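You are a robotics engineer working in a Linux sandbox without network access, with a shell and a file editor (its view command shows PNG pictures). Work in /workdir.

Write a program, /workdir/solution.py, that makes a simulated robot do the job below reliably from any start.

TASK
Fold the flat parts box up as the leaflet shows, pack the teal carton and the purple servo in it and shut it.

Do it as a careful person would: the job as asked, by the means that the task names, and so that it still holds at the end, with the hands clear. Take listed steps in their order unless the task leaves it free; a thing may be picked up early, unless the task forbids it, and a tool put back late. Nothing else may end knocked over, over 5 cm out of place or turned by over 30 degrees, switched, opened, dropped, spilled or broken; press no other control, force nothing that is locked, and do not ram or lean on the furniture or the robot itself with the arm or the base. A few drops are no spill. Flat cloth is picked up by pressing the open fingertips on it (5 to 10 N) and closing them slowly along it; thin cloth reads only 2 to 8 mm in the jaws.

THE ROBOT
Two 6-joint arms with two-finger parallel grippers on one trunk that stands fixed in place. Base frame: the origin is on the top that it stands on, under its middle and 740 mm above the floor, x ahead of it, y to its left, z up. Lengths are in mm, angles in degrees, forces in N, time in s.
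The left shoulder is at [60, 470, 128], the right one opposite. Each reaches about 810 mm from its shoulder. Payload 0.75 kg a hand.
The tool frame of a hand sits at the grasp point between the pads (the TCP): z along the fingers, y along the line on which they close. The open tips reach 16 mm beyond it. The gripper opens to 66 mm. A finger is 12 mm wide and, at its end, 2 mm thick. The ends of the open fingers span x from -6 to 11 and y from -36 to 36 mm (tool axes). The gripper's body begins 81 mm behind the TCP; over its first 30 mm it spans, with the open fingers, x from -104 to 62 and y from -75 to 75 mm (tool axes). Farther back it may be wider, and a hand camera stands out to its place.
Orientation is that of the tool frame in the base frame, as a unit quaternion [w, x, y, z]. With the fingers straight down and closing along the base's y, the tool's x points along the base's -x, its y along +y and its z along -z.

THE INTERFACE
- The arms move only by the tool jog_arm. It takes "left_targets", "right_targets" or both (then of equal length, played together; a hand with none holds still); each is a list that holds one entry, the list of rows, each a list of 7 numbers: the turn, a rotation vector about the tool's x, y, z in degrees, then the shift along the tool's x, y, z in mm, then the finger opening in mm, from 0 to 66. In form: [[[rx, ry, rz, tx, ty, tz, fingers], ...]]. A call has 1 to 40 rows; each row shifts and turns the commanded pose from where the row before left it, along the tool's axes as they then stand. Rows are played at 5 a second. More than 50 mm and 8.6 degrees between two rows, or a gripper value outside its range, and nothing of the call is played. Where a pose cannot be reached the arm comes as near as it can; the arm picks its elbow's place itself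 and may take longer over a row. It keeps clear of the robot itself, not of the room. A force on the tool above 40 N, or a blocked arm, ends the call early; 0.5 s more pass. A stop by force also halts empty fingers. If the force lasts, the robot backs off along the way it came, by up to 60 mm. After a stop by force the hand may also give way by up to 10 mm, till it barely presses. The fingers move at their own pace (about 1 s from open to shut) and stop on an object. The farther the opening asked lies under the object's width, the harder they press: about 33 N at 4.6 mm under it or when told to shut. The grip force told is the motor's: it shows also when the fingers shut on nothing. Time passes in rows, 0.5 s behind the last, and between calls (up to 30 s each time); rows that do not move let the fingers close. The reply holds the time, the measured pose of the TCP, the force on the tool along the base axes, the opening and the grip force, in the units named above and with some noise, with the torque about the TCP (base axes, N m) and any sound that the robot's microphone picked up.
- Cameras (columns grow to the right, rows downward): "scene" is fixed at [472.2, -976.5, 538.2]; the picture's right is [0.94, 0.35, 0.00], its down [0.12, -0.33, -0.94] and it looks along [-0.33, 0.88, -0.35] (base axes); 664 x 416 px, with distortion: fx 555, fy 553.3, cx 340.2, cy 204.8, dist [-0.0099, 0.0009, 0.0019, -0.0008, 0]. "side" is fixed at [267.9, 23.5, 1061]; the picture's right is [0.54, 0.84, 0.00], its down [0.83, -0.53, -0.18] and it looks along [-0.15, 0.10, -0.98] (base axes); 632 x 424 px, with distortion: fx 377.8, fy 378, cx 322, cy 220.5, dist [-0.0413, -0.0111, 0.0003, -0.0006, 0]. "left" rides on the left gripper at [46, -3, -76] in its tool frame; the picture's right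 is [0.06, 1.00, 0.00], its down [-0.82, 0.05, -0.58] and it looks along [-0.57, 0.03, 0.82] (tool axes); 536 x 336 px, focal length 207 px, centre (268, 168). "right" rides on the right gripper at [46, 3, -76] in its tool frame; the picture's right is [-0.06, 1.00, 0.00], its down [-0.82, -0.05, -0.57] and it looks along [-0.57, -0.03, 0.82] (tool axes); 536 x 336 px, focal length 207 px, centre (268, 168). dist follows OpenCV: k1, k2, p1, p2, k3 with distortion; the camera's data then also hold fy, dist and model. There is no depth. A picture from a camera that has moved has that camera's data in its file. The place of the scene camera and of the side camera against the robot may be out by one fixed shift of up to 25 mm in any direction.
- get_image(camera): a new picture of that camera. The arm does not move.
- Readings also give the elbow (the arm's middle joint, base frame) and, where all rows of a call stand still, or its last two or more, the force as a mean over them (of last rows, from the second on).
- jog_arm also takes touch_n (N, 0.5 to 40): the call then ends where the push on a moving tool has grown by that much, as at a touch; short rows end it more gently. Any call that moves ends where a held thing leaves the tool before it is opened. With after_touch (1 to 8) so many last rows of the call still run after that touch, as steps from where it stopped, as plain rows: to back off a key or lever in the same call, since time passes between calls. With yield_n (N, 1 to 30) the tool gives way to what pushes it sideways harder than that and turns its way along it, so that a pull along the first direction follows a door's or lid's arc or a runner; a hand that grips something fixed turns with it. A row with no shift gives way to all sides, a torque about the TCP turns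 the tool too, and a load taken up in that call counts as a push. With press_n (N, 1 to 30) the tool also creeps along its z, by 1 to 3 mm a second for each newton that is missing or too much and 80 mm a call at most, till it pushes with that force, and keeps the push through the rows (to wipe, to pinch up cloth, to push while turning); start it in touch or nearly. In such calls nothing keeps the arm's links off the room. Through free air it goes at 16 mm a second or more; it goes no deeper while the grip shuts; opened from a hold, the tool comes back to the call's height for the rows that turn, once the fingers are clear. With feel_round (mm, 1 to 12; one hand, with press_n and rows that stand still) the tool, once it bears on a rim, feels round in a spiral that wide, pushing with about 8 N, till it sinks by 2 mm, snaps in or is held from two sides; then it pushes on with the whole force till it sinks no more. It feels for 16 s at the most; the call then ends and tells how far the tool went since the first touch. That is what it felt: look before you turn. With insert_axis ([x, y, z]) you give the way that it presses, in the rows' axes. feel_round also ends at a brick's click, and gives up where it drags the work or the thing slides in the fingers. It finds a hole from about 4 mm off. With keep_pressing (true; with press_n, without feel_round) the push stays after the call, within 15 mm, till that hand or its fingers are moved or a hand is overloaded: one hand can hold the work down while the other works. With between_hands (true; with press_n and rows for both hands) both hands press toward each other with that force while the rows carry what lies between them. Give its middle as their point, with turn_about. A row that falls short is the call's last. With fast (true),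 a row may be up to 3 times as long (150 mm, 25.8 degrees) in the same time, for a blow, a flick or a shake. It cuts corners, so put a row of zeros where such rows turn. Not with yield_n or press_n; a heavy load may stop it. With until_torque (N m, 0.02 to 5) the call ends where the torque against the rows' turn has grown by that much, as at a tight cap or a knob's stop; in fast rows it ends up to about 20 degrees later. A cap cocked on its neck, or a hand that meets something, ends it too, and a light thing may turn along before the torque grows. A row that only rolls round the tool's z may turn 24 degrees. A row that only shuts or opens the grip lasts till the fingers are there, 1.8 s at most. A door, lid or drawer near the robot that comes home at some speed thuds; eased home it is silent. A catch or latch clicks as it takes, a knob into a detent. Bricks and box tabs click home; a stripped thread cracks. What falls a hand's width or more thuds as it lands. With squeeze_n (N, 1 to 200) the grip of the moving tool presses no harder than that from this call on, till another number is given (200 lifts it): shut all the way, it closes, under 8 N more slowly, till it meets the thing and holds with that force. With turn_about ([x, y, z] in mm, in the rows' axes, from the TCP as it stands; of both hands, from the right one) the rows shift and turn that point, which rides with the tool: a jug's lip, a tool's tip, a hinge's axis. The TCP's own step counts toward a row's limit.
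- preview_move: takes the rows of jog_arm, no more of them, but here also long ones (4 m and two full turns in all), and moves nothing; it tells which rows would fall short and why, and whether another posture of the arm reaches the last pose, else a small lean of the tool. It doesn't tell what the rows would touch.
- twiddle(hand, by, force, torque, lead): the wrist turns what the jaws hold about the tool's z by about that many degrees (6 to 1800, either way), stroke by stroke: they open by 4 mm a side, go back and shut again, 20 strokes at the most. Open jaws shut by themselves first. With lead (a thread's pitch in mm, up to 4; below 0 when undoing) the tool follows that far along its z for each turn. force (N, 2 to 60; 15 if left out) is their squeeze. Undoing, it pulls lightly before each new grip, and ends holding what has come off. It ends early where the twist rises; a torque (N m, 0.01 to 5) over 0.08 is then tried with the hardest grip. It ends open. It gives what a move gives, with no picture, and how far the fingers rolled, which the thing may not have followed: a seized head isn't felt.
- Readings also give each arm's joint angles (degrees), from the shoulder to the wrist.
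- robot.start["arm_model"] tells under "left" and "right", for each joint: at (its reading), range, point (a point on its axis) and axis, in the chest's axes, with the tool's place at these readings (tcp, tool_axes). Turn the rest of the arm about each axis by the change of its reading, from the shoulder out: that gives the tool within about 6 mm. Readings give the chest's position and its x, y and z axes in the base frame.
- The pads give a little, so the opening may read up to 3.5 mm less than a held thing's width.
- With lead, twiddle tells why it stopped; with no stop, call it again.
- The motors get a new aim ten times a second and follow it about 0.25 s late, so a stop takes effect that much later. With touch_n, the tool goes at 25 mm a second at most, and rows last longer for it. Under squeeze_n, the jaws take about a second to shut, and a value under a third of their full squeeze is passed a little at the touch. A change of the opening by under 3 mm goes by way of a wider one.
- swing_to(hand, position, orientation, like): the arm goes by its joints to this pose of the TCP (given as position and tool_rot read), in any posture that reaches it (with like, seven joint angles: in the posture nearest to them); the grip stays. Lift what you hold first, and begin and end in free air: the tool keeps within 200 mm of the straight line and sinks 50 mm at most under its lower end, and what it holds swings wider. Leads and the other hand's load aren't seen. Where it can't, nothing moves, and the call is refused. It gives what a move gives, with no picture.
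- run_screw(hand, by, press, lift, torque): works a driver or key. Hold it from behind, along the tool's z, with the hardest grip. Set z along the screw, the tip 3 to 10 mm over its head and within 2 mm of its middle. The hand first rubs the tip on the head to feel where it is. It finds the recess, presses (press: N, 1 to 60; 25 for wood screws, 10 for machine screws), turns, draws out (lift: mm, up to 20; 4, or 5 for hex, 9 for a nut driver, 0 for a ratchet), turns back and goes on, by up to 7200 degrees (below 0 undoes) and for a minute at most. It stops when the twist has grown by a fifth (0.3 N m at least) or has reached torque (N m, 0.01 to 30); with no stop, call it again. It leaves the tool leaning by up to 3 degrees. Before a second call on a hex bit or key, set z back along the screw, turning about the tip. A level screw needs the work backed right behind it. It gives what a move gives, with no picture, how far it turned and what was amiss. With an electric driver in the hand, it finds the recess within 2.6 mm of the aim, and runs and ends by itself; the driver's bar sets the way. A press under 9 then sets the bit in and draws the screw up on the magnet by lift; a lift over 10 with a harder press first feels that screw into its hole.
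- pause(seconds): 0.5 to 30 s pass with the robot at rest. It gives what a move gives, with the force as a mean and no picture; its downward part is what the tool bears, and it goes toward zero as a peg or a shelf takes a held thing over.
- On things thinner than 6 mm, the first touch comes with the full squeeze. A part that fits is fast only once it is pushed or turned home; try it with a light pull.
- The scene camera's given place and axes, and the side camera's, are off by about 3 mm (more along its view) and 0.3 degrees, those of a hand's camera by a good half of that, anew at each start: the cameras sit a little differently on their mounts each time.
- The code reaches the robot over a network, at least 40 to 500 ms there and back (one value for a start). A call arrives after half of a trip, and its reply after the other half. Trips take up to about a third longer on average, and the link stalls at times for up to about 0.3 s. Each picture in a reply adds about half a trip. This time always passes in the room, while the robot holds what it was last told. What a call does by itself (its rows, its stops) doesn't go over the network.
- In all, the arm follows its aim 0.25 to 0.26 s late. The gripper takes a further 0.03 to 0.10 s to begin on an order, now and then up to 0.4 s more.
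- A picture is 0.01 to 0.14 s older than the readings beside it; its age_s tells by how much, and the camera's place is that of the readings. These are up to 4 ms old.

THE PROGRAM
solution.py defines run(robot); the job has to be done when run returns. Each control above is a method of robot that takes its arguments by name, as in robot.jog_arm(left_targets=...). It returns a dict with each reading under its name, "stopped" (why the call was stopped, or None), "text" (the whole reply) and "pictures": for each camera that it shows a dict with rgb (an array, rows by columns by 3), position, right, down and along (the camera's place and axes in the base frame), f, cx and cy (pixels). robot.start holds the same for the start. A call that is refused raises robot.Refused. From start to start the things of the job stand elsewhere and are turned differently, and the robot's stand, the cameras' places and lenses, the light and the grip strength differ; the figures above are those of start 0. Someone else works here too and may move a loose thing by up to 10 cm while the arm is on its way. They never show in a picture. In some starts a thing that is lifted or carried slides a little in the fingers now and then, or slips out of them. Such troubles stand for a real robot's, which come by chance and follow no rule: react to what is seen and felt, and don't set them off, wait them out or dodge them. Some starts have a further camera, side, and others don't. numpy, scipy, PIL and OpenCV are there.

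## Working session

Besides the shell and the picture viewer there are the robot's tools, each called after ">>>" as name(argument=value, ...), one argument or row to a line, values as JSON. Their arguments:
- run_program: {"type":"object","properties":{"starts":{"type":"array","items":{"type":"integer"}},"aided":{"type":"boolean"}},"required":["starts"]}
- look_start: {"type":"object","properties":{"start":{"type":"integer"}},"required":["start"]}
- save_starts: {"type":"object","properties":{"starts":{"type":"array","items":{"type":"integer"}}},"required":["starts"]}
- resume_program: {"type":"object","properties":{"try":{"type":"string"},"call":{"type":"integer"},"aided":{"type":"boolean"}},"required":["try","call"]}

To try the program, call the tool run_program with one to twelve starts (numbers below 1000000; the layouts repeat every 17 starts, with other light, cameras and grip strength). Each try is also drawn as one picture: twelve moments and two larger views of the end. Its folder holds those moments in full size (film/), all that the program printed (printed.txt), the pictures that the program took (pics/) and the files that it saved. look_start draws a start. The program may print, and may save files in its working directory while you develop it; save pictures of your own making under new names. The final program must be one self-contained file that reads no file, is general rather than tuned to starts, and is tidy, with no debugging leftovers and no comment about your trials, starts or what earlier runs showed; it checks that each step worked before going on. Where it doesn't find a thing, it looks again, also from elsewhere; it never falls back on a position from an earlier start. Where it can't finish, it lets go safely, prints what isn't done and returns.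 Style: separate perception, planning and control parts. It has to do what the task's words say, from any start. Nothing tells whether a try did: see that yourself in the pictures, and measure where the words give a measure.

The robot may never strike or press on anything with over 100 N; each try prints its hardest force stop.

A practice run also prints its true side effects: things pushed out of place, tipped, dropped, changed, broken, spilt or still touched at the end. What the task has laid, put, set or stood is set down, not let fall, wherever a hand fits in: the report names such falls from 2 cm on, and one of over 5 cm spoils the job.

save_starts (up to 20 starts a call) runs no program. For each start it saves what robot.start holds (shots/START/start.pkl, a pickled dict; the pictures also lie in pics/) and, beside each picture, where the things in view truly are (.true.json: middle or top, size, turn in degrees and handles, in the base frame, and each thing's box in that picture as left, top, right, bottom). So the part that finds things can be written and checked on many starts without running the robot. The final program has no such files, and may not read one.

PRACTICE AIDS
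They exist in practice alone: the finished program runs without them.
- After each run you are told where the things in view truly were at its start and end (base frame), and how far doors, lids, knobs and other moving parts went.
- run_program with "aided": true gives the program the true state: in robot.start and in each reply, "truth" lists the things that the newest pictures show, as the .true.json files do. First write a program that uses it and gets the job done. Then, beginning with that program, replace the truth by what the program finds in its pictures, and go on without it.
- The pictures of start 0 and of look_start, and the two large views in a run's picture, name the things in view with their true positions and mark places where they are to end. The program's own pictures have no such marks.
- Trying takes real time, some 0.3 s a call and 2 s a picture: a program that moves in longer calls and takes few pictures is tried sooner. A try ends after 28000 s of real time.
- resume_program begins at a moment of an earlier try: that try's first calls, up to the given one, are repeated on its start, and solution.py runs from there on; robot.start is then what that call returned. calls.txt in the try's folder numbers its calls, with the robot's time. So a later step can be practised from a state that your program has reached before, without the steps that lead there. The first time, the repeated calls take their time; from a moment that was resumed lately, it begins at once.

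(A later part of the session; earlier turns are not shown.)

```bash
cd /workdir; cat src/c_tracker.py
```

```text
# ======================================================================================
# Perception
# ======================================================================================


CORNER = (8.0, 33.5)  # tool x and y of the fingertip corner that the hand camera sees


class Shot:
    """One picture of a hand camera, with the readings that belong to it."""

    def __init__(self, hand, picture, reading, mount_errors):
        self.hand = hand
        self.rgb = np.ascontiguousarray(picture["rgb"])
        self.focal, self.centre = picture["f"], vec(picture["cx"], picture["cy"])
        self.tool = tool_frame(reading, hand)
        axes = np.column_stack([picture[key] for key in ("right", "down", "along")])
        self.mount = self.tool.relative(Frame(axes, vec(*picture["position"])))
        error = self.mount_error(reading[hand + "_gripper_width"])
        if error is not None:
            mount_errors.append(error)
        if mount_errors:
            self.mount = Frame(self.mount.axes, self.mount.origin + np.median(mount_errors, 0))
        logs = np.log(self.rgb.astype(np.float32) + 8)
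        self.free = self.clear_of_fingers(reading[hand + "_gripper_width"])
        red, blue = self.rgb[..., 0].astype(float), self.rgb[..., 2]
        dark = (red < 75) & (red < 1.5 * blue + 10)
        robot = cv2.dilate(cv2.morphologyEx(dark.astype(np.uint8), cv2.MORPH_OPEN,
                                            np.ones((7, 7))), np.ones((3, 3)))
        warm = (red > 1.15 * blue + 5) & self.free
        # Channels: brightness, greyness, usable, card-coloured.
        self.layers = np.dstack([logs[..., 1], logs[..., 2] - logs[..., 1],
                                 self.free & (robot == 0), warm]).astype(np.float32)

    def project(self, points):
        """Pixels of points given in the camera's frame."""
        return points[..., :2] / np.maximum(points[..., 2:], 1.0) * self.focal + self.centre

    def mount_error(self, opening):
        """How far the camera sits from its given place, told by the open fingers' corners."""
        if opening < OPEN - 1.5:
            return None
        rows, sums = [], []
        for side in (-1, 1):
            corner = vec(CORNER[0], side * CORNER[1], TIP)
            left, top = np.rint(self.project(self.mount.inside(corner))).astype(int) - 18
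            patch = cv2.resize(self.rgb[top:top + 36, left:left + 36, 0], None, fx=4, fy=4)
            finger, ground = np.percentile(patch, [10, 70])
            if np.percentile(patch[:12], 5) < 0.75 * ground or ground < 2 * finger:
                return None
            down, across = np.nonzero(patch < (finger + ground) / 2)
            apex = np.argmin(down + 0.7 * side * across)
            pixel = vec(left + (across[apex] + 0.5) / 4, top + (down[apex] + 0.5) / 4)
            ray = self.mount.axes @ unit([*((pixel - self.centre) / self.focal), 1])
            rows.append(np.eye(3) - np.outer(ray, ray))
            sums.append(rows[-1] @ (corner - self.mount.origin))
        error = np.linalg.lstsq(np.vstack(rows), np.concatenate(sums), rcond=None)[0]
        fits = norm(np.vstack(rows) @ error - np.concatenate(sums)) < 1.0
        return error if fits and norm(error) < 9 else None

    def clear_of_fingers(self, opening):
        mask = np.ones(self.rgb.shape[:2], np.uint8)
        outline = [(8, -1, 17), (8, 5, 17), (17, 32, -35), (17, 150, -35), (-20, 150, -68),
                   (-20, -1, -68), (-8, -1, 17)]
        for side in (-1, 1):
            corners = np.array(outline, float) + [0, opening / 2, 0]
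            pixels = self.project(self.mount.inside(corners * [1, side, 1]))
            cv2.fillPoly(mask, [np.rint(pixels).astype(np.int32)], 0)
        return mask > 0

    def sample(self, image, pixels):
        grid = np.clip(pixels - 0.5, -99, 999).astype(np.float32).reshape(len(pixels), -1, 2)
        values = cv2.remap(image, grid, None, cv2.INTER_LINEAR)
        return values.reshape(pixels.shape[:-1] + image.shape[2:])

    def line_maps(self, slack):
        """For eight directions: how near each pixel lies to a line on something card-coloured."""
        light = cv2.GaussianBlur(self.layers[..., 0], (0, 0), 1.0)
        dx, dy = (cv2.Sobel(light, -1, *order, scale=1 / 8) for order in ((1, 0), (0, 1)))
        dxx, dxy, dyy = (cv2.Sobel(light, -1, *order, scale=1 / 4) for order in ((2, 0), (1, 1), (0, 2)))
        valid = cv2.erode(self.layers[..., 2], np.ones((5, 5))) * cv2.dilate(self.layers[..., 3], np.ones((5, 5)))
        maps = []
        for direction in np.arange(8) * 22.5:
            a, b = -sin(direction), cos(direction)
            stroke = np.zeros((13, 13), np.float32)
            for t in np.arange(-6, 6.1, 0.25):
                stroke[round(6 - t * a), round(6 + t * b)] += 1 / 49
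            thin = cv2.filter2D(a * a * dxx + 2 * a * b * dxy + b * b * dyy, -1, stroke)
            step = np.abs(cv2.filter2D(a * dx + b * dy, -1, stroke))
            maps.append(np.tanh(np.maximum(thin / 0.025, step / 0.06)) * valid)
        maps = (maps - np.median(maps, 0)).astype(np.float32)
        disc = cv2.getStructuringElement(cv2.MORPH_ELLIPSE, (2 * slack + 1,) * 2)
        maps = np.array([cv2.GaussianBlur(cv2.dilate(each, disc), (0, 0), slack * 0.6) for each in maps])
        return np.pad((maps - 0.2) * self.layers[..., 2], ((0, 0), (1, 1), (1, 1)))


Match = namedtuple("Match", "pieces points pixels normals scale offsets strength usable")
Fit = namedtuple("Fit", "score count state covariance")


class Tracker:
    """Kalman filter over the box's pose, its fold angles and each hand's pose error.

    It is corrected by matching the model's creases and cut edges to a picture.
    """

    BOX = np.arange(6)  # x, y, z, pitch, roll, yaw
    ERROR = {"left": np.arange(6, 12), "right": np.arange(12, 18)}
    FOLDS = 18
    HAND_ERROR = vec(8, 8, 5, 2.6, 2.8, 3.8)

    def __init__(self):
        self.state = np.zeros(self.FOLDS + len(NAMES))
        spread = [0.05] * 6 + [*self.HAND_ERROR] * 2 + [0.05] * len(NAMES)
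        self.covariance = np.diag(np.square(spread))
        self.votes, self.margins = {}, {}
        self.covered = []  # panels that lie out of sight inside the box
        self.random = np.random.default_rng(0)

    # ---- what is believed

    def box(self, state=None):
        x, y, z, pitch, roll, yaw = (self.state if state is None else state)[self.BOX]
        return Frame(turn(yaw * Z) @ turn([pitch, roll, 0]), vec(x, y, z))

    def angle(self, name):
        return self.state[self.FOLDS + NAMES.index(name)]

    def panel(self, name):
        """The frame that maps flat-blank coordinates of a panel into the box frame."""
        return panel_frames(self.state[self.FOLDS:])[name]

    def true_tool(self, hand, read, state=None):
        error = (self.state if state is None else state)[self.ERROR[hand]]
        return Frame(turn(error[3:]) @ read.axes, read.origin + error[:3])

    def read_tool(self, hand, true):
        error = self.state[self.ERROR[hand]]
        return Frame(turn(error[3:]).T @ true.axes, true.origin - error[:3])

    def camera(self, shot, state=None):
        return self.true_tool(shot.hand, shot.tool, state).carry(shot.mount)

    # ---- what the robot's own actions change

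    def assume(self, index, value, spread):
        self.state[index] = value
        self.covariance[index, :] = self.covariance[:, index] = 0
        self.covariance[index, index] = np.square(spread)

    def expect(self, name, angle, spread):
        self.assume([self.FOLDS + NAMES.index(name)], angle, spread)
        self.votes.pop(name, None)

    def doubt(self, name, low, high, likely):
        """A fold has been worked on: its angle is open until the pictures agree on one."""
        angles = np.arange(low, high + 0.1, 1.5)
        self.expect(name, likely, 0.05)
        self.votes[name] = (angles, -np.abs(angles - likely) / 60)

    def place_box(self, x, y, yaw, spread, yaw_spread):
        self.assume([0, 1, 5], (x, y, yaw), (spread, spread, yaw_spread))

    def loosen(self, index, spread):
        self.covariance[index, index] += np.square(spread)

    def loosen_box(self, spread, yaw_spread):
        self.loosen([0, 1, 5], (spread, spread, yaw_spread))

    def loosen_folds(self, spread):
        folded = self.FOLDS + np.flatnonzero(np.abs(self.state[self.FOLDS:]) > 10)
        self.loosen(folded, spread)

    def loosen_hand(self, hand, shift, turned):
        """A hand's error wanders about zero as the hand moves."""
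        index, usual = self.ERROR[hand], self.HAND_ERROR
        change = np.repeat([2 + 0.008 * shift + 0.02 * turned, 0.5 + 0.012 * turned], 3)
        kept = np.sqrt(1 - np.minimum(change / usual, 0.9) ** 2)
        self.state[index] *= kept
        self.covariance[index, :] *= kept[:, None]
        self.covariance[:, index] *= kept
        self.loosen(index, usual * np.sqrt(1 - kept ** 2))

    # ---- matching

    def lines(self, shot, state, pieces):
        """The chosen edge pieces in the box frame, and the camera there."""
        frames = panel_frames(state[self.FOLDS:])
        camera = self.box(state).relative(self.camera(shot, state))
        panel = EDGES.panel[pieces]
        axes = np.array([frame.axes for frame in frames.values()])[panel]
        origins = np.array([frame.origin for frame in frames.values()])[panel]
        middle, span, outward = (np.einsum("nij,nj->ni", axes, column[pieces])
                                 for column in EDGES[:3])
        middle += origins
        sight, face = camera.origin - middle, axes[:, :, 2]
        on_face = EDGES.crease[pieces] | ((sight * outward).sum(1) < 0)
        middle += face * (np.sign((sight * face).sum(1)) * on_face * BOARD / 2)[:, None]
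        return middle, span, outward, camera, frames

    def match(self, shot, state, pieces, reach):
        """How much the picture looks like each piece, at offsets across it (in pixels)."""
        middle, span, outward, camera, frames = self.lines(shot, state, pieces)
        pixels = shot.project(camera.inside(middle))
        along = shot.project(camera.inside(middle + span / 2)) - shot.project(
            camera.inside(middle - span / 2))
        length = np.linalg.norm(along, axis=1)
        normals = along[:, ::-1] * [1, -1] / (length[:, None] + 1e-9)
        gain = ((shot.project(camera.inside(middle + outward)) - pixels) * normals).sum(1)
        normals *= np.where(gain < 0, -1, 1)[:, None]
        depth = camera.inside(middle)[:, 2]
        size = vec(*shot.rgb.shape[1::-1])
        keep = (depth > 30) & (length > 2) & (np.abs(pixels - size / 2) < size / 2 + reach).all(1)
        keep[keep] = ~hidden_by_panels(middle[keep], camera.origin, frames)
        if not keep.any():
            return None
        pieces, pixels, normals, along = pieces[keep], pixels[keep], normals[keep], along[keep]
        scale = shot.focal / depth[keep]

        offsets = np.arange(-reach - 7, reach + 7.1, 0.5)
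        taps = np.linspace(-0.45, 0.45, 7)
        values = shot.sample(shot.layers, pixels[:, None, None]
                             + normals[:, None, None] * offsets[:, None, None]
                             + along[:, None, None] * taps[:, None])
        usable = minimum_filter1d(values[..., 2].min(2), 11, axis=1) > 0.5
        light, grey, _, warm = np.moveaxis(values.mean(2), -1, 0)

        def derivative(profile, width, order):
            centred = profile - profile.mean(1, keepdims=True)
            return gaussian_filter1d(centred, 2 * width, 1, order, truncate=5) * (2 * width) ** order

        thin, wide = derivative(light, 1.1, 2), derivative(light, 2.2, 2)
        step = np.abs(derivative(light, 1.2, 1))
        close = (scale > 1.2)[:, None]
        groove = np.where(close, wide, derivative(light, 1.4, 2)) - 0.35 * step
        lying = ((middle[keep, 2] < 5) & (np.abs(outward[keep, 2]) < 0.2))[:, None]
        folded = (np.abs(state[self.FOLDS + EDGES.panel[pieces]]) > 20)[:, None]
        crease = np.where(folded, np.maximum(groove / 0.025, step / 0.05), groove / 0.012)
        flat_cut = np.maximum(-derivative(grey, 1.2, 1) / 0.015, (thin - 0.35 * step) / 0.04)
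        raised_cut = np.maximum(np.where(close, wide, thin) / 0.06, step / 0.09)
        strength = np.where(EDGES.crease[pieces, None], crease,
                            np.where(lying, flat_cut, raised_cut))
        on_card = np.maximum(np.roll(warm, 8, 1), np.roll(warm, -8, 1)) > 0.5
        strength = np.tanh(strength).clip(0) * on_card * usable
        return Match(pieces, middle[keep], pixels, normals, scale, offsets, strength, usable)

    def jacobian(self, shot, state, found):
        """By how many pixels each piece moves across itself with each entry of the state."""
        box, camera = self.box(state), self.camera(shot, state)
        points = box(found.points)
        local = camera.inside(points)
        slope = np.column_stack([found.normals, -(found.normals * local[:, :2]).sum(1) / local[:, 2]])
        slope = slope * found.scale[:, None] @ camera.axes.T

        def turning(pivot):
            return np.radians(np.cross(points - pivot, slope))

        jacobian = np.zeros((len(points), len(state)))
        jacobian[:, self.BOX] = np.column_stack([slope, turning(box.origin) @ box.axes])
        wrist = self.true_tool(shot.hand, shot.tool, state).origin
        jacobian[:, self.ERROR[shot.hand]] = -np.column_stack([slope, turning(wrist)])
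        frames = panel_frames(state[self.FOLDS:])
        for index, (name, panel) in enumerate(PANELS.items()):
            frame = box.carry(frames[name])
            rate = turning(frame(panel.outward * panel.hinge + Z * BOARD / 2)) @ frame.axes @ np.cross(panel.outward, Z)
            jacobian[:, self.FOLDS + index] = rate * np.isin(EDGES.panel[found.pieces], family(name))
        return jacobian.clip(-40, 40)

    def search(self, shot, prior, covariance, pieces):
        """Cross-entropy search over the poses and the less certain folds, coarse to fine."""
        folds = self.FOLDS + np.flatnonzero(np.diag(covariance)[self.FOLDS:] > 4.5)
        index = np.r_[self.BOX, self.ERROR[shot.hand], folds]
        covariance = covariance[np.ix_(index, index)]
        information, state = np.linalg.inv(covariance), prior.copy()
        for reach, share in ((32, 1.5), (20, 0.4), (10, 0.08), (5, 0.01)):
            found = self.match(shot, state, pieces, reach)
            if found is None:
                break
            jacobian = self.jacobian(shot, state, found)[:, index]
            expected = np.median(np.sqrt(((jacobian @ covariance) * jacobian).sum(1) * share))
            mean, spread = np.zeros(len(index)), covariance * share
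            rows = np.arange(len(jacobian))
            evidence = found.strength - 0.15 * found.usable
            for k in range(7):
                width = max(0.5, min(expected / 3, reach / 7) * 0.75 ** k)
                smooth = gaussian_filter1d(evidence, 2 * width, 1) * np.sqrt(width + 0.5)
                trials = mean + self.random.standard_normal((1200, len(index))) @ np.linalg.cholesky(spread).T
                trials[0] = mean
                columns = np.rint((trials @ jacobian.T - found.offsets[0]) * 2).astype(int)
                away = trials + (state - prior)[index]
                scores = smooth[rows, columns.clip(0, len(found.offsets) - 1)].sum(1)
                scores -= 0.25 * ((away @ information) * away).sum(1)
                best = trials[np.argsort(-scores)[:60]]
                mean, spread = best.mean(0), np.cov(best.T) * 1.3 + covariance * 1e-5
            state[index] += mean
        return state

    def sweep(self, shot, centre, reach, yaws, count):
        """Slide the whole model over the table; the best few places as (x, y, yaw)."""
        middle, span, _, eye, frames = self.lines(shot, self.state, self.settled_pieces())
        seen = np.flatnonzero(~hidden_by_panels(middle, eye.origin, frames))[::2]
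        ends = np.stack([middle[seen] - span[seen] / 2, middle[seen] + span[seen] / 2])
        camera, maps = self.camera(shot), shot.line_maps(4)
        offsets = np.arange(-reach, reach + 1, 7.0)
        places = np.array([(x, y, 0) for x in offsets for y in offsets]) + centre
        origins = camera.inside(places).astype(np.float32)[:, None, None]
        scores = []
        for yaw in yaws:
            local = origins + (ends @ turn(yaw * Z).T @ camera.axes).astype(np.float32)
            a, b = np.moveaxis(shot.project(local), 1, 0)
            way = np.rint(np.arctan2(*(b - a).T[::-1]).T * 8 / np.pi).astype(int) % 8
            column, row = np.moveaxis(((a + b) / 2 + 1).clip(0, vec(*maps.shape[:0:-1]) - 1).astype(int), -1, 0)
            scores.append((maps[way, row, column] * (local[:, 0, :, 2] > 30)).sum(1))
        scores, best = np.array(scores), []
        for _ in range(count):
            turned, place = np.unravel_index(scores.argmax(), scores.shape)
            best.append((*places[place, :2], yaws[turned]))
            close = np.linalg.norm(places - places[place], axis=1) < 22
            scores[np.outer(np.abs(yaws - yaws[turned]) < 13, close)] = -np.inf
        return best

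    @staticmethod
    def peaks(found, slack=0.0):
        """For each piece: the offset and strength of its best match nearby, and if it shows."""
        tolerance = (1.0 + 1.2 * found.scale + slack)[:, None]
        weighted = found.strength * np.exp(-0.5 * (found.offsets / tolerance) ** 2)
        columns = weighted.argmax(1)
        return found.offsets[columns], weighted.max(1), found.usable[:, len(found.offsets) // 2]

    def evidence(self, shot, state, pieces, known=None):
        """Points for the pieces that show and against those that should. Pieces that fall
        on a line which the `known` ones already explain count for nothing."""
        found = self.match(shot, state, pieces, 4)
        if found is None:
            return 0.0, 0
        _, strength, shows = self.peaks(found)
        if known is not None:
            gap = found.pixels[:, None] - known.pixels
            shows = shows & ~((np.abs((gap * known.normals).sum(2)) < 2 + known.scale)
                              & (np.linalg.norm(gap, axis=2) < 9 * known.scale)
                              & (np.abs(found.normals @ known.normals.T) > 0.95)).any(1)
        return float((strength - 0.42)[shows].sum()), int(shows.sum())

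    def pieces_of(self, names):
        """Which pieces move when these panels turn."""
        moving = np.zeros(len(EDGES.panel), bool)
        for name in names:
            members = family(name)
            moving |= np.isin(EDGES.panel, members) & ~(EDGES.crease & (EDGES.panel == members[0]))
        return moving

    def settled_pieces(self):
        """The pieces whose place in the box is known."""
        return np.flatnonzero(~self.pieces_of([*self.votes, *self.covered]))

    def fold_evidence(self, shot, name, angles):
        """How well a panel's edges match the picture at each of these fold angles."""
        open_children = [other for other in self.votes if NAMES.index(other) in family(name)[1:]]
        pieces = np.flatnonzero(self.pieces_of([name]) & ~self.pieces_of(open_children))
        known = self.match(shot, self.state, self.settled_pieces(), 4)
        trial, scores = self.state.copy(), []
        for angle in angles:
            trial[self.FOLDS + NAMES.index(name)] = angle
            scores.append(self.evidence(shot, trial, pieces, known)[0])
        return np.array(scores)

    def vote(self, shot):
        """Add a picture's say on the doubted folds, and close those that it makes clear."""
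        for name in [name for name in NAMES if name in self.votes]:
            angles, votes = self.votes[name]
            votes += self.fold_evidence(shot, name, angles)
            best = angles[np.argmax(gaussian_filter1d(votes, 1.0))]
            self.state[self.FOLDS + NAMES.index(name)] = best
            rival = votes[np.abs(angles - best) > 10].max(initial=0.0)
            self.margins[name] = votes.max() - max(rival, 0.0)
            if self.margins[name] > 4:
                self.expect(name, best, 2)

    def refine(self, shot, prior, covariance, state, pieces):
        """Iterated Kalman correction from the pieces that match."""
        narrowed = covariance
        for slack in (2.0, 1.0, 0.0):
            found = self.match(shot, state, pieces, 6)
            if found is None:
                break
            offsets, strength, _ = self.peaks(found, slack)
            good = strength > 0.35
            if good.sum() < 6:
                break
            jacobian = self.jacobian(shot, state, found)[good]
            noise = np.diag(((0.8 + 1.2 * found.scale[good]) / strength[good]) ** 2)
            cross = covariance @ jacobian.T
            gain = np.linalg.solve(jacobian @ cross + noise, cross.T).T
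            state = prior + gain @ (offsets[good] + jacobian @ (state - prior))
            narrowed = covariance - gain @ cross.T
        return state, (narrowed + narrowed.T) / 2

    def fit(self, shot, spread, place=None):
        """The best explanation of a picture, with the box this much less certain, or at
        another place. The filter stays as it is."""
        prior, covariance, index = self.state.copy(), self.covariance.copy(), [0, 1, 5]
        if place is not None:
            prior[index], covariance[index, :], covariance[:, index] = place, 0, 0
        covariance[index, index] += np.square([spread, spread, spread / 4])
        pieces = self.settled_pieces()
        state = self.search(shot, prior, covariance, pieces)
        state, covariance = self.refine(shot, prior, covariance, state, pieces)
        return Fit(*self.evidence(shot, state, pieces), state, covariance)

    def fit_anywhere(self, shot, centre, reach, yaws, count=3):
        fits = [self.fit(shot, 6, place) for place in self.sweep(shot, centre, reach, yaws, count)]
        return max(fits, key=lambda fit: fit.score)

    def adopt(self, shot, fit):
        self.state, self.covariance = fit.state, fit.covariance
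        self.vote(shot)

    def choose(self, shot, guesses):
        """Adopt the guess, a dict of fold angles and their spreads, that fits a picture best."""
        state, covariance, fits = self.state, self.covariance, []
        for guess in guesses:
            self.state, self.covariance = state.copy(), covariance.copy()
            for name, (angle, spread) in guess.items():
                self.expect(name, angle, spread)
            fits.append(max((self.fit(shot, spread) for spread in (1, 6)), key=lambda fit: fit.score))
        log('   choose', [(ii(fit[:2]), ii([fit.state[18 + NAMES.index(n)] for n in guess])) for fit in fits])
        self.adopt(shot, max(fits, key=lambda fit: fit.score - 0.2 * fit.count))

    def correct(self, shot, loose):
        """Take in a picture; tells whether the box was recognised in it. A loose box is
        also sought farther off, in case it has been moved."""
        best = self.fit(shot, 1)
        for spread in (6, 16):
            if best.count < 20 or best.score < 0.36 * best.count:
                other = self.fit(shot, spread)
                best = other if other.score > best.score + 2 else best
        if loose and (best.count < 60 or best.score < 0.36 * best.count):
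            other = self.fit_anywhere(shot, self.box().origin, 112, self.state[5] + np.arange(-24, 25, 4))
            if other.score > max(15, 1.15 * best.score + 4, 0.25 * other.count):
                best = other
        self.quality = best[:2]
        if best.count < 15 or best.score < 0.17 * best.count:
            return False
        self.adopt(shot, best)
        return True
```

```bash
cd /workdir; cat dev/hook.py dev/lib.py dev/ov.py dev/C; cat src/t_job.py; cat solution.py; cat tmp/full.py; ls runs | tail -12
```

```text
exec(open('/workdir/dev/lib.py').read())
import builtins,copy
_lf=open('log.txt','a')
def log(*a): builtins.print(*a,file=_lf,flush=True)
def ii(v): return '('+' '.join('%.0f'%a for a in v)+')'
class Counter:
    def __init__(s,r,n=0): s.r=r; s.n=n; s.last=None; s.Refused=r.Refused; s.start=r.start
    def __getattr__(s,k):
        f=getattr(s.r,k)
        def g(**kw):
            s.n+=1; s.last=f(**kw)
            if s.last.get('stopped'): log(f'   !{s.n}',s.last['stopped'][:60])
            for l in s.last['text'].split('\n'):
                if any(w in l.lower() for w in('sound','click','heard','thud')): log('   SOUND',l[:100])
            return s.last
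        return g
G={'job':None,'k':0,'shot':None}
_move=Arms.move
def move(self,hand,poses,**kw):
    ok=_move(self,hand,poses,**kw); r=self.reading; j=G['job']
    fr=sys._getframe(1)
    while fr.f_code.co_name in("press","follow","travel","settle","carry"): fr=fr.f_back
    who=fr.f_code.co_name+str(fr.f_lineno)
    extra=[l[:110] for l in r['text'].split('\n') if not l.startswith(('time','left_','right_','chest','left joints','right joints','stopped in','stops so far'))]
    quiet=G.get('quiet') or fr.f_code.co_name in('travel','settle','lift','hold')+G.get('mute',())
    if not quiet or not ok or extra:
        B=j.tracker.box(); lag=(tool_frame(r,hand).origin-self.aim[hand].origin)@B.axes
        log(f"#{self.robot.n} {who} {'N' if hand==j.near else 'F'} {ii(j.tip(hand))} lag{ii(lag)} F{ii(self.force(hand)@B.axes)} g{self.opening(hand):.0f}", '' if ok else 'q'+ii(np.array(r[hand+'_joint angles'])[[0,1,3,4,5,6]]),(r['stopped'] or '')[:70],*extra)
    if not ok:
        G['fails']=G.get('fails',0)+1
        if G['fails']>G.get('maxfails',1): raise RuntimeError('dev: too many failed moves')
    return ok
Arms.move=move
_shot=Arms.shot
def shot(self,hand):
    s=_shot(self,hand); G['k']+=1; r=self.robot.last; s.truth=r.get('truth'); s.k=G['k']
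    pickle.dump(dict(cam=hand,pic=r['pictures'][hand],truth=s.truth,r={k:v for k,v in self.reading.items() if k not in('pictures','text')},prior=(self.tracker.state.copy(),self.tracker.covariance.copy()),votes=copy.deepcopy(self.tracker.votes),cov=list(self.tracker.covered),me=list(self.mount_errors[hand])),open(f"shot{G['k']:03d}.pkl",'wb'))
    return s
Arms.shot=shot
_correct=Tracker.correct
def correct(self,s,*a,**k):
    before=self.state.copy(); opened=list(self.votes); ok=_correct(self,s,*a,**k); b,ang=truth_of(s.truth); st=self.state
    cv2.imwrite(f"ov{s.k:03d}.jpg",overlay(self,s))
    if G.get('cheat',0)>1 and b and norm(st[:2]-b['centre'][:2])>8: log('  CHEATPOS',ii(st[[0,1,5]])); self.state[:2]=b['centre'][:2]; self.state[self.ERROR[s.hand][:3]]=before[self.ERROR[s.hand][:3]]
    old=G.setdefault('ang',{}); txt=[]
    for n in NAMES[1:]:
        e=self.angle(n); t=ang.get(n)
        if t is None:
            if abs(e-old.get(n,0))>2.5: txt.append(f"{short(n)}~{e:.0f}"); old[n]=e
        elif abs(t-old.get(n,0))>2.5 or abs(t-e)>4 or n in opened:
            txt.append(f"{short(n)}={t:.0f}/{e:.0f}"+(f"[{self.margins.get(n,0):.0f}]" if n in opened else '')); old[n]=t
        if t is not None:
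            G.setdefault('true',{})[n]=t
            if G.get('cheat') and n not in self.votes and abs(t-e)>G.get('tol',6): self.assume([18+NAMES.index(n)],t,2)
    if not(G.get('quiet') and ok and not txt): log(f"  L{s.k}{s.hand[0]} {'' if ok else 'LOST'} {self.quality[0]:.0f}/{self.quality[1]} {ii(st[[0,1,5]])}",('T'+ii([*b['centre'][:2],b['yaw']])+(f" tilt{b['tilt']}" if b['tilt'] else '')) if b else '',*txt)
    return ok
Tracker.correct=correct
def peek(j,*cams):
    for c in cams:
        r=j.arms.robot.get_image(camera=c); b,ang=truth_of(r.get('truth'))
        log('  peek',c,b and (ii([*b['centre'],b['yaw']]),b['tilt']),*[f"{short(n)}={t:.0f}" for n,t in ang.items() if abs(t)>1])
def begin(robot,resume=None):
    if resume:
        d=pickle.load(open(glob.glob('/workdir/runs/'+resume[0]+'*')[0]+f'/state_{resume[1]}.pkl','rb'))
        c=Counter(robot,d['n']); r=c.pause(seconds=.5); j=Job(c,r); j.__dict__.update(d['job']); j.sightings={a:Sighting(*b) for a,b in j.sightings.items()}; j.tracker.covered=d.get('cov',[])
        j.tracker.state,j.tracker.covariance=d['T']; j.arms.asked=d['asked']; j.arms.mount_errors=d['me']; j.arms.pressing=d.get('pressing',{j.far:25})
        for h in HANDS:
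            j.arms.aim[h]=Frame(*d['aim'][h]); off=j.arms.aim[h].relative(tool_frame(r,h))
            if norm(off.origin)>14 or norm(rotation_vector(off.axes))>4: log('reaim',h,ii(off.origin),ii(rotation_vector(off.axes))); j.arms.aim[h]=tool_frame(r,h)
    else:
        c=Counter(robot); j=Job(c,robot.start)
    G['job']=j; return j
def from_truth(j):
    b,_=truth_of(j.arms.robot.start['truth']); j.tracker.place_box(*b['centre'][:2],b['yaw'],4,2)
    j.lane=np.sign(b['centre'][1]); j.near,j.far=HANDS if j.lane>0 else HANDS[::-1]
    g=j.arms.goal(j.far); j.arms.move(j.far,[Pose(Frame(g.axes,vec(220,-j.lane*260,220)))],free=True)
def stages(j,*names):
    for n in names:
        a=j.arms; log(f"== {n} call {a.robot.n} t{a.reading['time']:.0f}")
        pickle.dump(dict(sig=(a.reading['time'],list(a.reading['left_position'])+list(a.reading['right_position'])),n=a.robot.n,job={k:({a:tuple(b) for a,b in v.items()} if k=='sightings' else v) for k,v in j.__dict__.items() if k not in('arms','tracker')},T=(j.tracker.state,j.tracker.covariance),cov=j.tracker.covered,asked=a.asked,me=a.mount_errors,pressing=a.pressing,aim={h:tuple(a.aim[h]) for h in HANDS}),open(f'state_{n}.pkl','wb'))
        if n=='end': break
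        try: getattr(j,n)()
        except Unfinished as e: log('UNFINISHED',e); break

_measure=Job.measure
def measure(self,hand,name,*a,**k):
    e=_measure(self,hand,name,*a,**k); t=G.get('true',{}).get(name)
    if G.get('cheat') and t is not None and abs(t-e)>6:
        log('  CHEAT',short(name),round(e),t); self.tracker.expect(name,t,2); e=t
    return e
Job.measure=measure

def true_angle(j,name,cam='scene'):
    r=j.arms.robot.get_image(camera=cam); return truth_of(r.get('truth'))[1].get(name)

def dev(self,hand): now(self,hand)
Job.dev=dev

_pick=Job.pick_up_edge
def pick(self,*a,**k):
    r=_pick(self,*a,**k); log(f'  picked {r:.0f}'); return r
Job.pick_up_edge=pick

def resync(j):
    A={}; B=None
    for c in('scene','left','right'):
        b,ang=truth_of(j.arms.robot.get_image(camera=c).get('truth')); A.update(ang); B=b or B
    j.tracker.place_box(*B['centre'][:2],B['yaw'],3,1)
    for n,t in A.items(): j.tracker.assume([18+NAMES.index(n)],t,2)
    G['ang']=dict(A); G['nowang']=dict(A)
    log('  resync',ii([*B['centre'],B['yaw']]),*[f"{short(n)}={t:.0f}" for n,t in A.items() if abs(t)>1])
def now(j,cam='scene'):
    b,ang=truth_of(j.arms.robot.get_image(camera=cam).get('truth')); old=G.setdefault('nowang',{})
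    log('  now',b and 'T'+ii([*b['centre'],b['yaw'],b['tilt']]),*[f"{short(n)}={t:.0f}" for n,t in ang.items() if abs(t-old.get(n,0))>1.5]); old.update(ang)
    return b,ang
def reaim(j):
    for h in HANDS: j.arms.aim[h]=tool_frame(j.arms.reading,h)
def ee(j,txt,hand=None,names=(('side',-1),('side',1),('ear',-1,-1),('ear',1,-1),'front','top','inner')):
    hand=hand or j.far; a=j.arms; B=j.tracker.box()
    b,ang=truth_of(a.robot.get_image(camera=hand).get('truth'))
    log(txt,'t%.0f'%a.reading['time'],*[f"{short(n)}={ang[n]:.0f}" for n in names if n in ang],ii(j.tip(hand)),'F'+ii(a.force(hand)@B.axes),'g%.0f'%a.opening(hand),'lean'+ii(np.degrees(np.arcsin(-(B.axes.T@a.tool(hand).axes[:,2])[:2]))),b and 'T'+ii([*b['centre'],b['yaw'],b['tilt']]))

def true_item(shot,item):
    return [ii([*t['centre'],t['yaw'],t['tilt']]) for t in (shot.truth or []) if t['name']==item.name]
def dev(self,hand):
    fr=sys._getframe(1); n=fr.f_code.co_name
    names=('back','lid','flap',('wing',-1),('wing',1)) if n in vars(Closing) else (('side',-1),('side',1),('ear',-1,-1),('ear',1,-1),'front','top','inner') if n!='fold_ear' else (('side',fr.f_locals['s']),fr.f_locals['name'])
    ee(self,'  >'+n[:6]+str(fr.f_lineno),hand,names if n not in('raise_front_wall','close_double_wall','tip_inner_wall','seat_tabs') or G.get('allnames') else names[4:])
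Job.dev=dev
ALL=['survey','clear_work_place','fold_sides','fold_back_ears','fold_front_ears','fold_front','advance','tuck_inner_wall','tip_tray','raise_back_wall','fold_wings','pack','bend_flap','lower_lid','tuck_flap','shut_lid']
def span(a='survey',b='shut_lid'): return ALL[ALL.index(a):ALL.index(b)+1]+['end']
def true_box():
    b,_=truth_of(G['job'].arms.robot.last.get('truth')); return b and 'T'+ii([*b['centre'][:2],b['yaw']])
def auto(robot):
    """resume from whichever saved state matches the moment"""
    best=None
    for f in glob.glob('/workdir/runs/*/state_*.pkl'):
        if int(f.split('/')[3][:3])<66: continue
        d=pickle.load(open(f,'rb'))
        if 'sig' in d: e=abs(d['sig'][0]-robot.start['time'])/20+norm(np.subtract(d['sig'][1],robot.start['left_position']+robot.start['right_position']))
        else: e=10+sum(norm(d['aim'][h][1]-robot.start[h+'_position']) for h in HANDS)
        if best is None or e<best[0]: best=(e,f)
    log('auto',best); p=best[1].split('/'); st=p[4][6:-4]
    return begin(robot,(p[3],st)),st
import glob,pickle,sys,time,os
os.environ['OPENBLAS_NUM_THREADS']='1'
exec(compile(''.join(open(f).read() for f in sorted(glob.glob('/workdir/src/[a-z]_*.py'))),'/workdir/tmp/built.py','exec'))
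open('/workdir/tmp/built.py','w').write(''.join(open(f).read() for f in sorted(glob.glob('/workdir/src/[a-z]_*.py'))))
np.set_printoptions(precision=1,suppress=True,linewidth=200)
TN={'front wall':'front','wall top':'top','inner wall':'inner','back wall':'back','lid':'lid','lid flap':'flap'}
for s_,w_ in((-1,'left'),(1,'right')):
    TN[w_+' side']=('side',s_); TN[w_+' lid wing']=('wing',s_); TN[w_+' front ear']=('ear',s_,-1); TN[w_+' back ear']=('ear',s_,1)
def short(n): return n if isinstance(n,str) else n[0][0]+''.join('+' if a>0 else '-' for a in n[1:])
def truth_of(tr):
    b=None; a={}
    for t in tr or []:
        n=t['name'].replace('flat parts box','').strip()
        if n=='': b=t
        elif n in TN: a[TN[n]]=t['now']
    return b,a
def overlay(T,shot,state=None,k=2):
    st=T.state if state is None else state
    im=cv2.resize(shot.rgb[...,::-1],None,fx=k,fy=k); f=T.match(shot,st,np.arange(len(EDGES.panel)),4)
    cs,_=cv2.findContours(cv2.resize((~shot.free).astype(np.uint8),None,fx=k,fy=k),cv2.RETR_LIST,cv2.CHAIN_APPROX_SIMPLE); cv2.drawContours(im,cs,-1,(255,128,0),1)
    if f:
        o,s,v=T.peaks(f)
        for p,a,b in zip(f.pixels,s,v):
            if b: cv2.circle(im,tuple((p*k).astype(int)),3,(0,200,0) if a>.42 else(0,0,255),-1)
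    return im
def sheet(ims,cols=3,W=600,name='/workdir/tmp/m.png'):
    ims=[cv2.resize(a,(W,int(W*ims[0].shape[0]/ims[0].shape[1])),interpolation=cv2.INTER_AREA) for a in ims]
    while len(ims)%cols: ims.append(ims[0]*0)
    cv2.imwrite(name,np.vstack([np.hstack(ims[i:i+cols]) for i in range(0,len(ims),cols)]))
import sys,glob,cv2,numpy as np
run=sorted(glob.glob('/workdir/runs/%s*'%sys.argv[1]))[-1]; cols=int(sys.argv[3]) if len(sys.argv)>3 else 3; W=int(sys.argv[4]) if len(sys.argv)>4 else 520
ims=[]
for k in sys.argv[2].split(','):
    f=f'{run}/ov{int(k):03d}.jpg' if k.isdigit() else sorted(glob.glob(f'{run}/film/*'))[int(k[1:])] if k[0]=='f' else sorted(glob.glob(f'{run}/pics/*{"scene" if k[0]=="s" else "side"}.png'))[int(k[1:])]
    a=cv2.resize(cv2.imread(f),(W,int(W*.627)),interpolation=cv2.INTER_AREA); cv2.putText(a,k,(5,20),0,.6,(0,255,255),2); ims.append(a)
while len(ims)%cols: ims.append(ims[0]*0)
cv2.imwrite('/workdir/tmp/m.png',np.vstack([np.hstack(ims[i:i+cols]) for i in range(0,len(ims),cols)]))
#!/bin/bash
# compact log: dev/C RUNGLOB [from-stage]
for r in /workdir/runs/$1*; do echo "# $(basename $r)"; sed -n "/== ${2:-}/,\$p" $r/log.txt | sed 's/  */ /g; s/ [es][-+][-+]*=[-0-9]*\(\/[-0-9]*\)\?\(\[[-0-9]*\]\)\?//g' | cut -c1-${W:-150} | head -${N:-200}; done


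class Job(Packing, Folding, Closing):
    def steps(self):
        return [("find the box and the two items", self.survey),
                ("clear the work place", self.clear_work_place),
                ("fold the sides up", self.fold_sides),
                ("turn the back ears in", self.fold_back_ears),
                ("turn the front ears in", self.fold_front_ears),
                ("raise the front wall", self.fold_front),
                ("square the sides", self.advance),
                ("click the inner wall home", self.tuck_inner_wall),
                ("crease the back wall", self.tip_tray),
                ("raise the lid", self.raise_back_wall),
                ("fold the lid's wings", self.fold_wings),
                ("pack the carton and the servo", self.pack),
                ("fold the lid's flap", self.bend_flap),
                ("lower the lid", self.lower_lid),
                ("tuck the flap in", self.tuck_flap),
                ("shut the lid", self.shut_lid)]

    def withdraw(self):
        """Set down what is held, let go and get both hands clear."""
        if self.carried:
            self.set_down()
        for hand in HANDS:
            if self.arms.opening(hand) < 20 and hand not in self.arms.pressing:
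                self.arms.move(hand, [Pose(None, 30), STILL])
            self.arms.lift(hand, max(170, self.arms.tool(hand).origin[2] + 40))


def run(robot):
    job = Job(robot, robot.start)
    steps = job.steps()
    for number, (title, step) in enumerate(steps):
        try:
            step()
        except (Unfinished, robot.Refused) as trouble:
            job.withdraw()
            print(f"Stopped: {trouble}. Not done:", "; ".join(title for title, _ in steps[number:]))
            return
        print(f"{job.arms.reading['time']:4.0f} s  done: {title}")
exec(open('/workdir/dev/hook.py').read())
def run(robot):
    G['maxfails']=6; G['quiet']=1
    j,st=auto(robot); resync(j)
    stages(j,*span(st)); peek(j,'scene')
exec(open('/workdir/dev/hook.py').read())
def run(robot):
    G['maxfails']=14; G['quiet']=1
    j=begin(robot)
    stages(j,*span()); peek(j,'scene')
073_start71
073_start75
073_start76
073_start77
073_start79
073_start82
074_start77
075_start76
076_start77
077_start77
078_start77
079_start82
```

```bash
cd /workdir; cat runs/079_start82/log.txt | cut -c1-190; ls runs/079_start82 | head -80
```

```text
auto (16.39738192139159, '/workdir/runs/073_start82/state_raise_back_wall.pkl')
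reaim right (5 2 -18) (1 1 0)
  resync (158 17 2 1) e++=87 e-+=92 back=30 top=77 s+=91 s-=90 inner=102 front=90 e+-=90
== raise_back_wall call 291 t511
  L1r  32/67 (158 19 1) T(158 17 1) e--=90/87
   holds right 22 (-1 -0 27)
   flap grip 0 24
  >steer_1826 t534 back=28 lid=1 flap=32 (-0 284 120) F(3 -4 1) g2 lean(0 26) T(159 21 1 1 0)
  >steer_1828 t543 back=24 lid=86 flap=-5 (4 86 188) F(-1 10 -2) g2 lean(0 -17) T(159 21 1 2 0)
  >steer_1831 t551 back=90 lid=23 flap=-18 (7 16 224) F(-2 20 -15) g2 lean(0 -8) T(159 22 6 2 3)
  L3l  33/72 (154 24 1) T(159 22 2) back=48/48 lid=39/38[9]
== fold_wings call 312 t563
  >twist_1860 t583 lid=44 flap=-34 w-=129 (-65 93 157) F(2 -2 4) g3 lean(-0 5) T(159 23 1 2 0)
  L5l  68/156 (156 24 1) T(160 24 1) back=42/46 flap=-3/-0 w-=70/70[3]
  L6l  38/83 (155 24 1) T(160 24 1) back=42/46 w-=70/64
  >hem_wi1876 t601 lid=46 flap=-3 w-=132 (-63 127 154) F(-3 4 -0) g40 lean(0 4) T(161 24 1 1 0)
   !331 stopped in row 4 (left hand): the held thing left the tool; 
   holds right 22 (0 5 28)
#334 hem_wing1877 N (-61 128 154) lag(-1 0 0) F(-0 -1 0) g12 q(82 -9 112 4 74 -99) 
  >hem_wi1878 t610 lid=50 flap=-4 w-=164 (-61 128 154) F(-0 -1 0) g12 lean(1 4) T(161 22 1 1 0)
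  L7l  27/58 (156 24 0) T(161 22 1) back=38/47 lid~44 w-=96/88[2]
  L8l  21/80 (161 37 2) T(161 22 1) back=38/48 w-~88
  >twist_1860 t634 lid=59 flap=-4 w+=133 (61 80 159) F(3 -11 2) g2 lean(1 -1) T(165 25 1 -3 0)
  L9l  62/127 (164 24 -0) T(164 25 -2) back=35/37 w+=72/69[2]
  >hem_wi1876 t654 lid=39 flap=-0 w+=115 (66 147 147) F(13 -9 -1) g40 lean(-0 10) T(157 28 2 3 0)
   !358 stopped in row 4 (left hand): the held thing left the tool; 
   !359 stopped in row 3 (left hand): the held thing left the tool; 
#359 press_anew896 F (-5 -6 4) lag(0 0 0) F(2 2 4) g40 q(79 29 88 -1 52 76) stopped in row 3 (left hand): the held thing left the tool; the comman
   holds right 22 (-1 -4 26)
#361 hem_wing1877 N (68 152 148) lag(1 1 0) F(1 0 2) g13 q(55 -6 110 8 70 54) 
  >hem_wi1878 t661 lid=40 flap=-5 w+=126 (68 152 148) F(1 0 2) g13 lean(-0 10) T(156 26 1 4 0)
  L11l  31/70 (157 22 3) T(155 28 4) back=39/41 lid~47 flap=-7/-2 w+=76/90[5]
== pack call 365 t669
  L12r  29/54 (153 25 3) T(154 24 4) lid=42/47 flap=-7/-2 w+~90
  spot teal carton ('(149 -149 15)', 0.79) ['(147 -150 8 -164 0)']
  spot teal carton ('(148 -147 16)', 0.78) ['(147 -150 8 -164 0)']
  touch 2
  L15r  37/84 (153 26 3) T(154 24 4) lid=42/47 flap=-7/-2 w-=96/89
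  set down (122 18 4) (0 6 9)
  L16r  44/95 (154 25 3) T(154 24 4) lid=42/47 flap=-7/-2 w-=96/89
  spot teal carton ('(122 17 2)', 0.78) ['(125 15 11 -177 0)']
  spot purple servo ('(23 -164 22)', 0.55) ['(22 -170 10 24 0)']
  spot purple servo ('(19 -167 24)', 0.7) ['(22 -170 10 24 0)']
  spot purple servo ('(19 -166 24)', 0.7) ['(22 -170 10 24 0)']
  touch 4
  L20r  19/49 (154 26 3) T(154 24 4) lid=42/47 flap=-7/-2 w-=96/89 w+=76/90
  set down (202 24 4) (-0 2 6)
  L21r  29/54 (154 26 3) T(154 24 4) lid=42/47 flap=-7/-2 w-=96/89 w+=76/90
  spot purple servo ('(201 25 270)', 0.54) ['(206 24 13 -87 0)']
== bend_flap call 407 t738
  L22r  99/201 (153 26 2) T(154 24 4) lid=42/46 w-=96/90 w+=76/82
  >back_u1920 t752 back=42 lid=42 flap=-7 w-=96 w+=76 (0 142 51) F(-3 7 1) g36 lean(-0 51) T(154 24 2 4 0)
  L23r  65/132 (154 26 2) T(154 24 4) back=42/39 lid=42/46 w-=96/90 w+=76/82
  >twist_1934 t764 back=43 lid=42 flap=-7 w-=96 w+=76 (-0 144 216) F(-3 -16 -4) g66 lean(-0 -38) T(154 24 2 4 0)
  >twist_1936 t766 back=36 lid=51 flap=40 w-=96 w+=76 (0 128 201) F(6 24 6) g2 lean(-0 -37) T(155 19 2 4 0)
  >twist_1938 t769 back=50 lid=38 flap=107 w-=96 w+=75 (-4 118 188) F(-3 -13 4) g2 lean(0 -75) T(163 30 2 -1 0)
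  L24r  90/173 (144 16 1) T(149 20 2) flap=62/67[2] w-=96/90 w+=75/80
== lower_lid call 427 t785
  >lower_1972 t796 back=81 lid=46 w-=96 w+=72 (0 93 66) F(-1 10 2) g36 lean(-1 51) T(149 16 2 3 0)
   !435 stopped in row 10 (left hand): the force on the tool changed
#435 lower_lid1973 N (1 80 66) lag(0 0 0) F(4 -2 -1) g36 q(67 -5 145 114 19 -37) stopped in row 10 (left hand): the force on the tool changed by as muc
  >lower_1974 t799 back=91 lid=43 flap=62 w-=96 (1 80 66) F(4 -2 -1) g36 lean(-1 51) T(149 14 2 3 0)
  >lower_1979 t801 back=91 lid=46 flap=62 w-=96 (-2 82 65) F(-5 18 6) g35 lean(-0 41) T(149 14 2 3 0)
== tuck_flap call 438 t801
  L25r  49/95 (141 14 3) T(150 12 3) s+~94 e++=92/86 back=90/89 lid=48/50[5] flap=62/62[6] w-=96/91 w+~80
  edge (0 -79 144)
  L26r  44/87 (145 8 3) T(153 5 3) e++=90/86 lid=55/57[1] flap=62/60[1] w-=96/91 w+=41/80
  edge (0 -90 123)
  L27r  46/89 (145 6 3) T(153 4 3) s+=91/94 e++=91/86 lid=62/81[7] flap=62/92[-0] w-=96/91 w+=30/80
  edge (0 -77 36)
  >push_f2010 t825 back=89 lid=57 flap=94 w-=96 w+=41 (2 -64 91) F(-1 -3 4) g36 lean(-1 -56) T(154 2 2 4 0)
  >push_f2014 t828 back=88 lid=56 flap=63 w-=96 (2 -62 77) F(0 2 3) g36 lean(-1 -57) T(155 2 2 4 0)
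  >push_f2014 t832 back=89 lid=56 flap=63 w-=96 (1 -65 69) F(-0 2 4) g36 lean(-1 -56) T(155 -2 2 4 0)
  L28r  28/56 (148 1 3) T(155 -2 4) s+~94 lid=56/56[4] flap=63/66[2] w-=96/91 w+~80
  edge (0 -86 123)
  L29r  60/113 (148 1 3) T(155 -2 4) e--~87 lid=56/56[4] flap=63/64[1] w-=96/91 w+=41/80
  edge (0 -87 123)
  L30r  48/93 (148 -0 3) T(155 -3 4) lid=59/81[1] flap=63/99[-1] w-=96/91 w+=36/80
  edge (0 -71 35)
  L31r  46/88 (149 0 3) T(156 -3 4) lid=56/54[2] flap=63/68[1] w-=96/91 w+=42/80
  edge (0 -84 125)
  >push_f2010 t861 back=88 lid=54 flap=63 w-=96 w+=45 (2 -61 88) F(-3 -8 3) g36 lean(-0 -56) T(156 -6 2 4 0)
  >push_f2014 t865 back=90 lid=53 flap=63 w-=96 w+=44 (1 -58 82) F(0 1 4) g36 lean(-1 -57) T(157 -7 2 4 0)
  >push_f2014 t868 back=90 lid=54 flap=63 w-=96 (-1 -63 67) F(0 2 5) g36 lean(-0 -56) T(157 -7 2 4 0)
  L32r  29/61 (141 84 5) T(159 -56 3) e--=90/87 e++=88/86 back=54/90 lid=51/30[5] flap=63/54[4] w-=96/91 w+=53/80
  edge (0 -43 198)
== shut_lid call 486 t872
  >press_2029 t886 back=34 lid=49 flap=137 w-=96 w+=53 (-4 -55 64) F(3 -1 7) g36 lean(-1 -26) T(159 -109 2 5 0)
   !497 stopped in row 3 (left hand): the force on the tool passed i
#497 lift839 N (-1 48 111) lag(0 0 0) F(1 -3 1) g36 q(74 -1 112 6 66 71) stopped in row 3 (left hand): the force on the tool passed its limit a
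  L33r LOST 6/66 (141 84 5) T(157 -105 5) e--~87 s+=91/94 back=37/89 lid=44/89[5] flap=74/90 w-=96/91 w+=53/80
  >shut_l2043 t898 back=37 lid=44 flap=74 w-=96 w+=53 (-3 -140 137) F(5 10 -1) g66 lean(-1 -60) T(157 -105 2 5 0)
== end call 502 t898
  peek scene ('(157 -105 2 5)', 0) lid=44 flap=74 w-=96 w+=53 e++=88 top=78 e-+=91 s+=91 back=37 inner=101 s-=89 front=90
calls.txt
film
film.png
log.txt
ov001.jpg
ov002.jpg
ov003.jpg
ov004.jpg
ov005.jpg
ov006.jpg
ov007.jpg
ov008.jpg
ov009.jpg
ov010.jpg
ov011.jpg
ov012.jpg
ov015.jpg
ov016.jpg
ov020.jpg
ov021.jpg
ov022.jpg
ov023.jpg
ov024.jpg
ov025.jpg
ov026.jpg
ov027.jpg
ov028.jpg
ov029.jpg
ov030.jpg
ov031.jpg
ov032.jpg
ov033.jpg
pics
printed.txt
shot001.pkl
shot002.pkl
shot003.pkl
shot004.pkl
shot005.pkl
shot006.pkl
shot007.pkl
shot008.pkl
shot009.pkl
shot010.pkl
shot011.pkl
shot012.pkl
shot013.pkl
shot014.pkl
shot015.pkl
shot016.pkl
shot017.pkl
shot018.pkl
shot019.pkl
shot020.pkl
shot021.pkl
shot022.pkl
shot023.pkl
shot024.pkl
shot025.pkl
shot026.pkl
shot027.pkl
shot028.pkl
shot029.pkl
shot030.pkl
shot031.pkl
shot032.pkl
shot033.pkl
solution.py
state_bend_flap.pkl
state_end.pkl
state_fold_wings.pkl
state_lower_lid.pkl
state_pack.pkl
state_raise_back_wall.pkl
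state_shut_lid.pkl
state_tuck_flap.pkl
```

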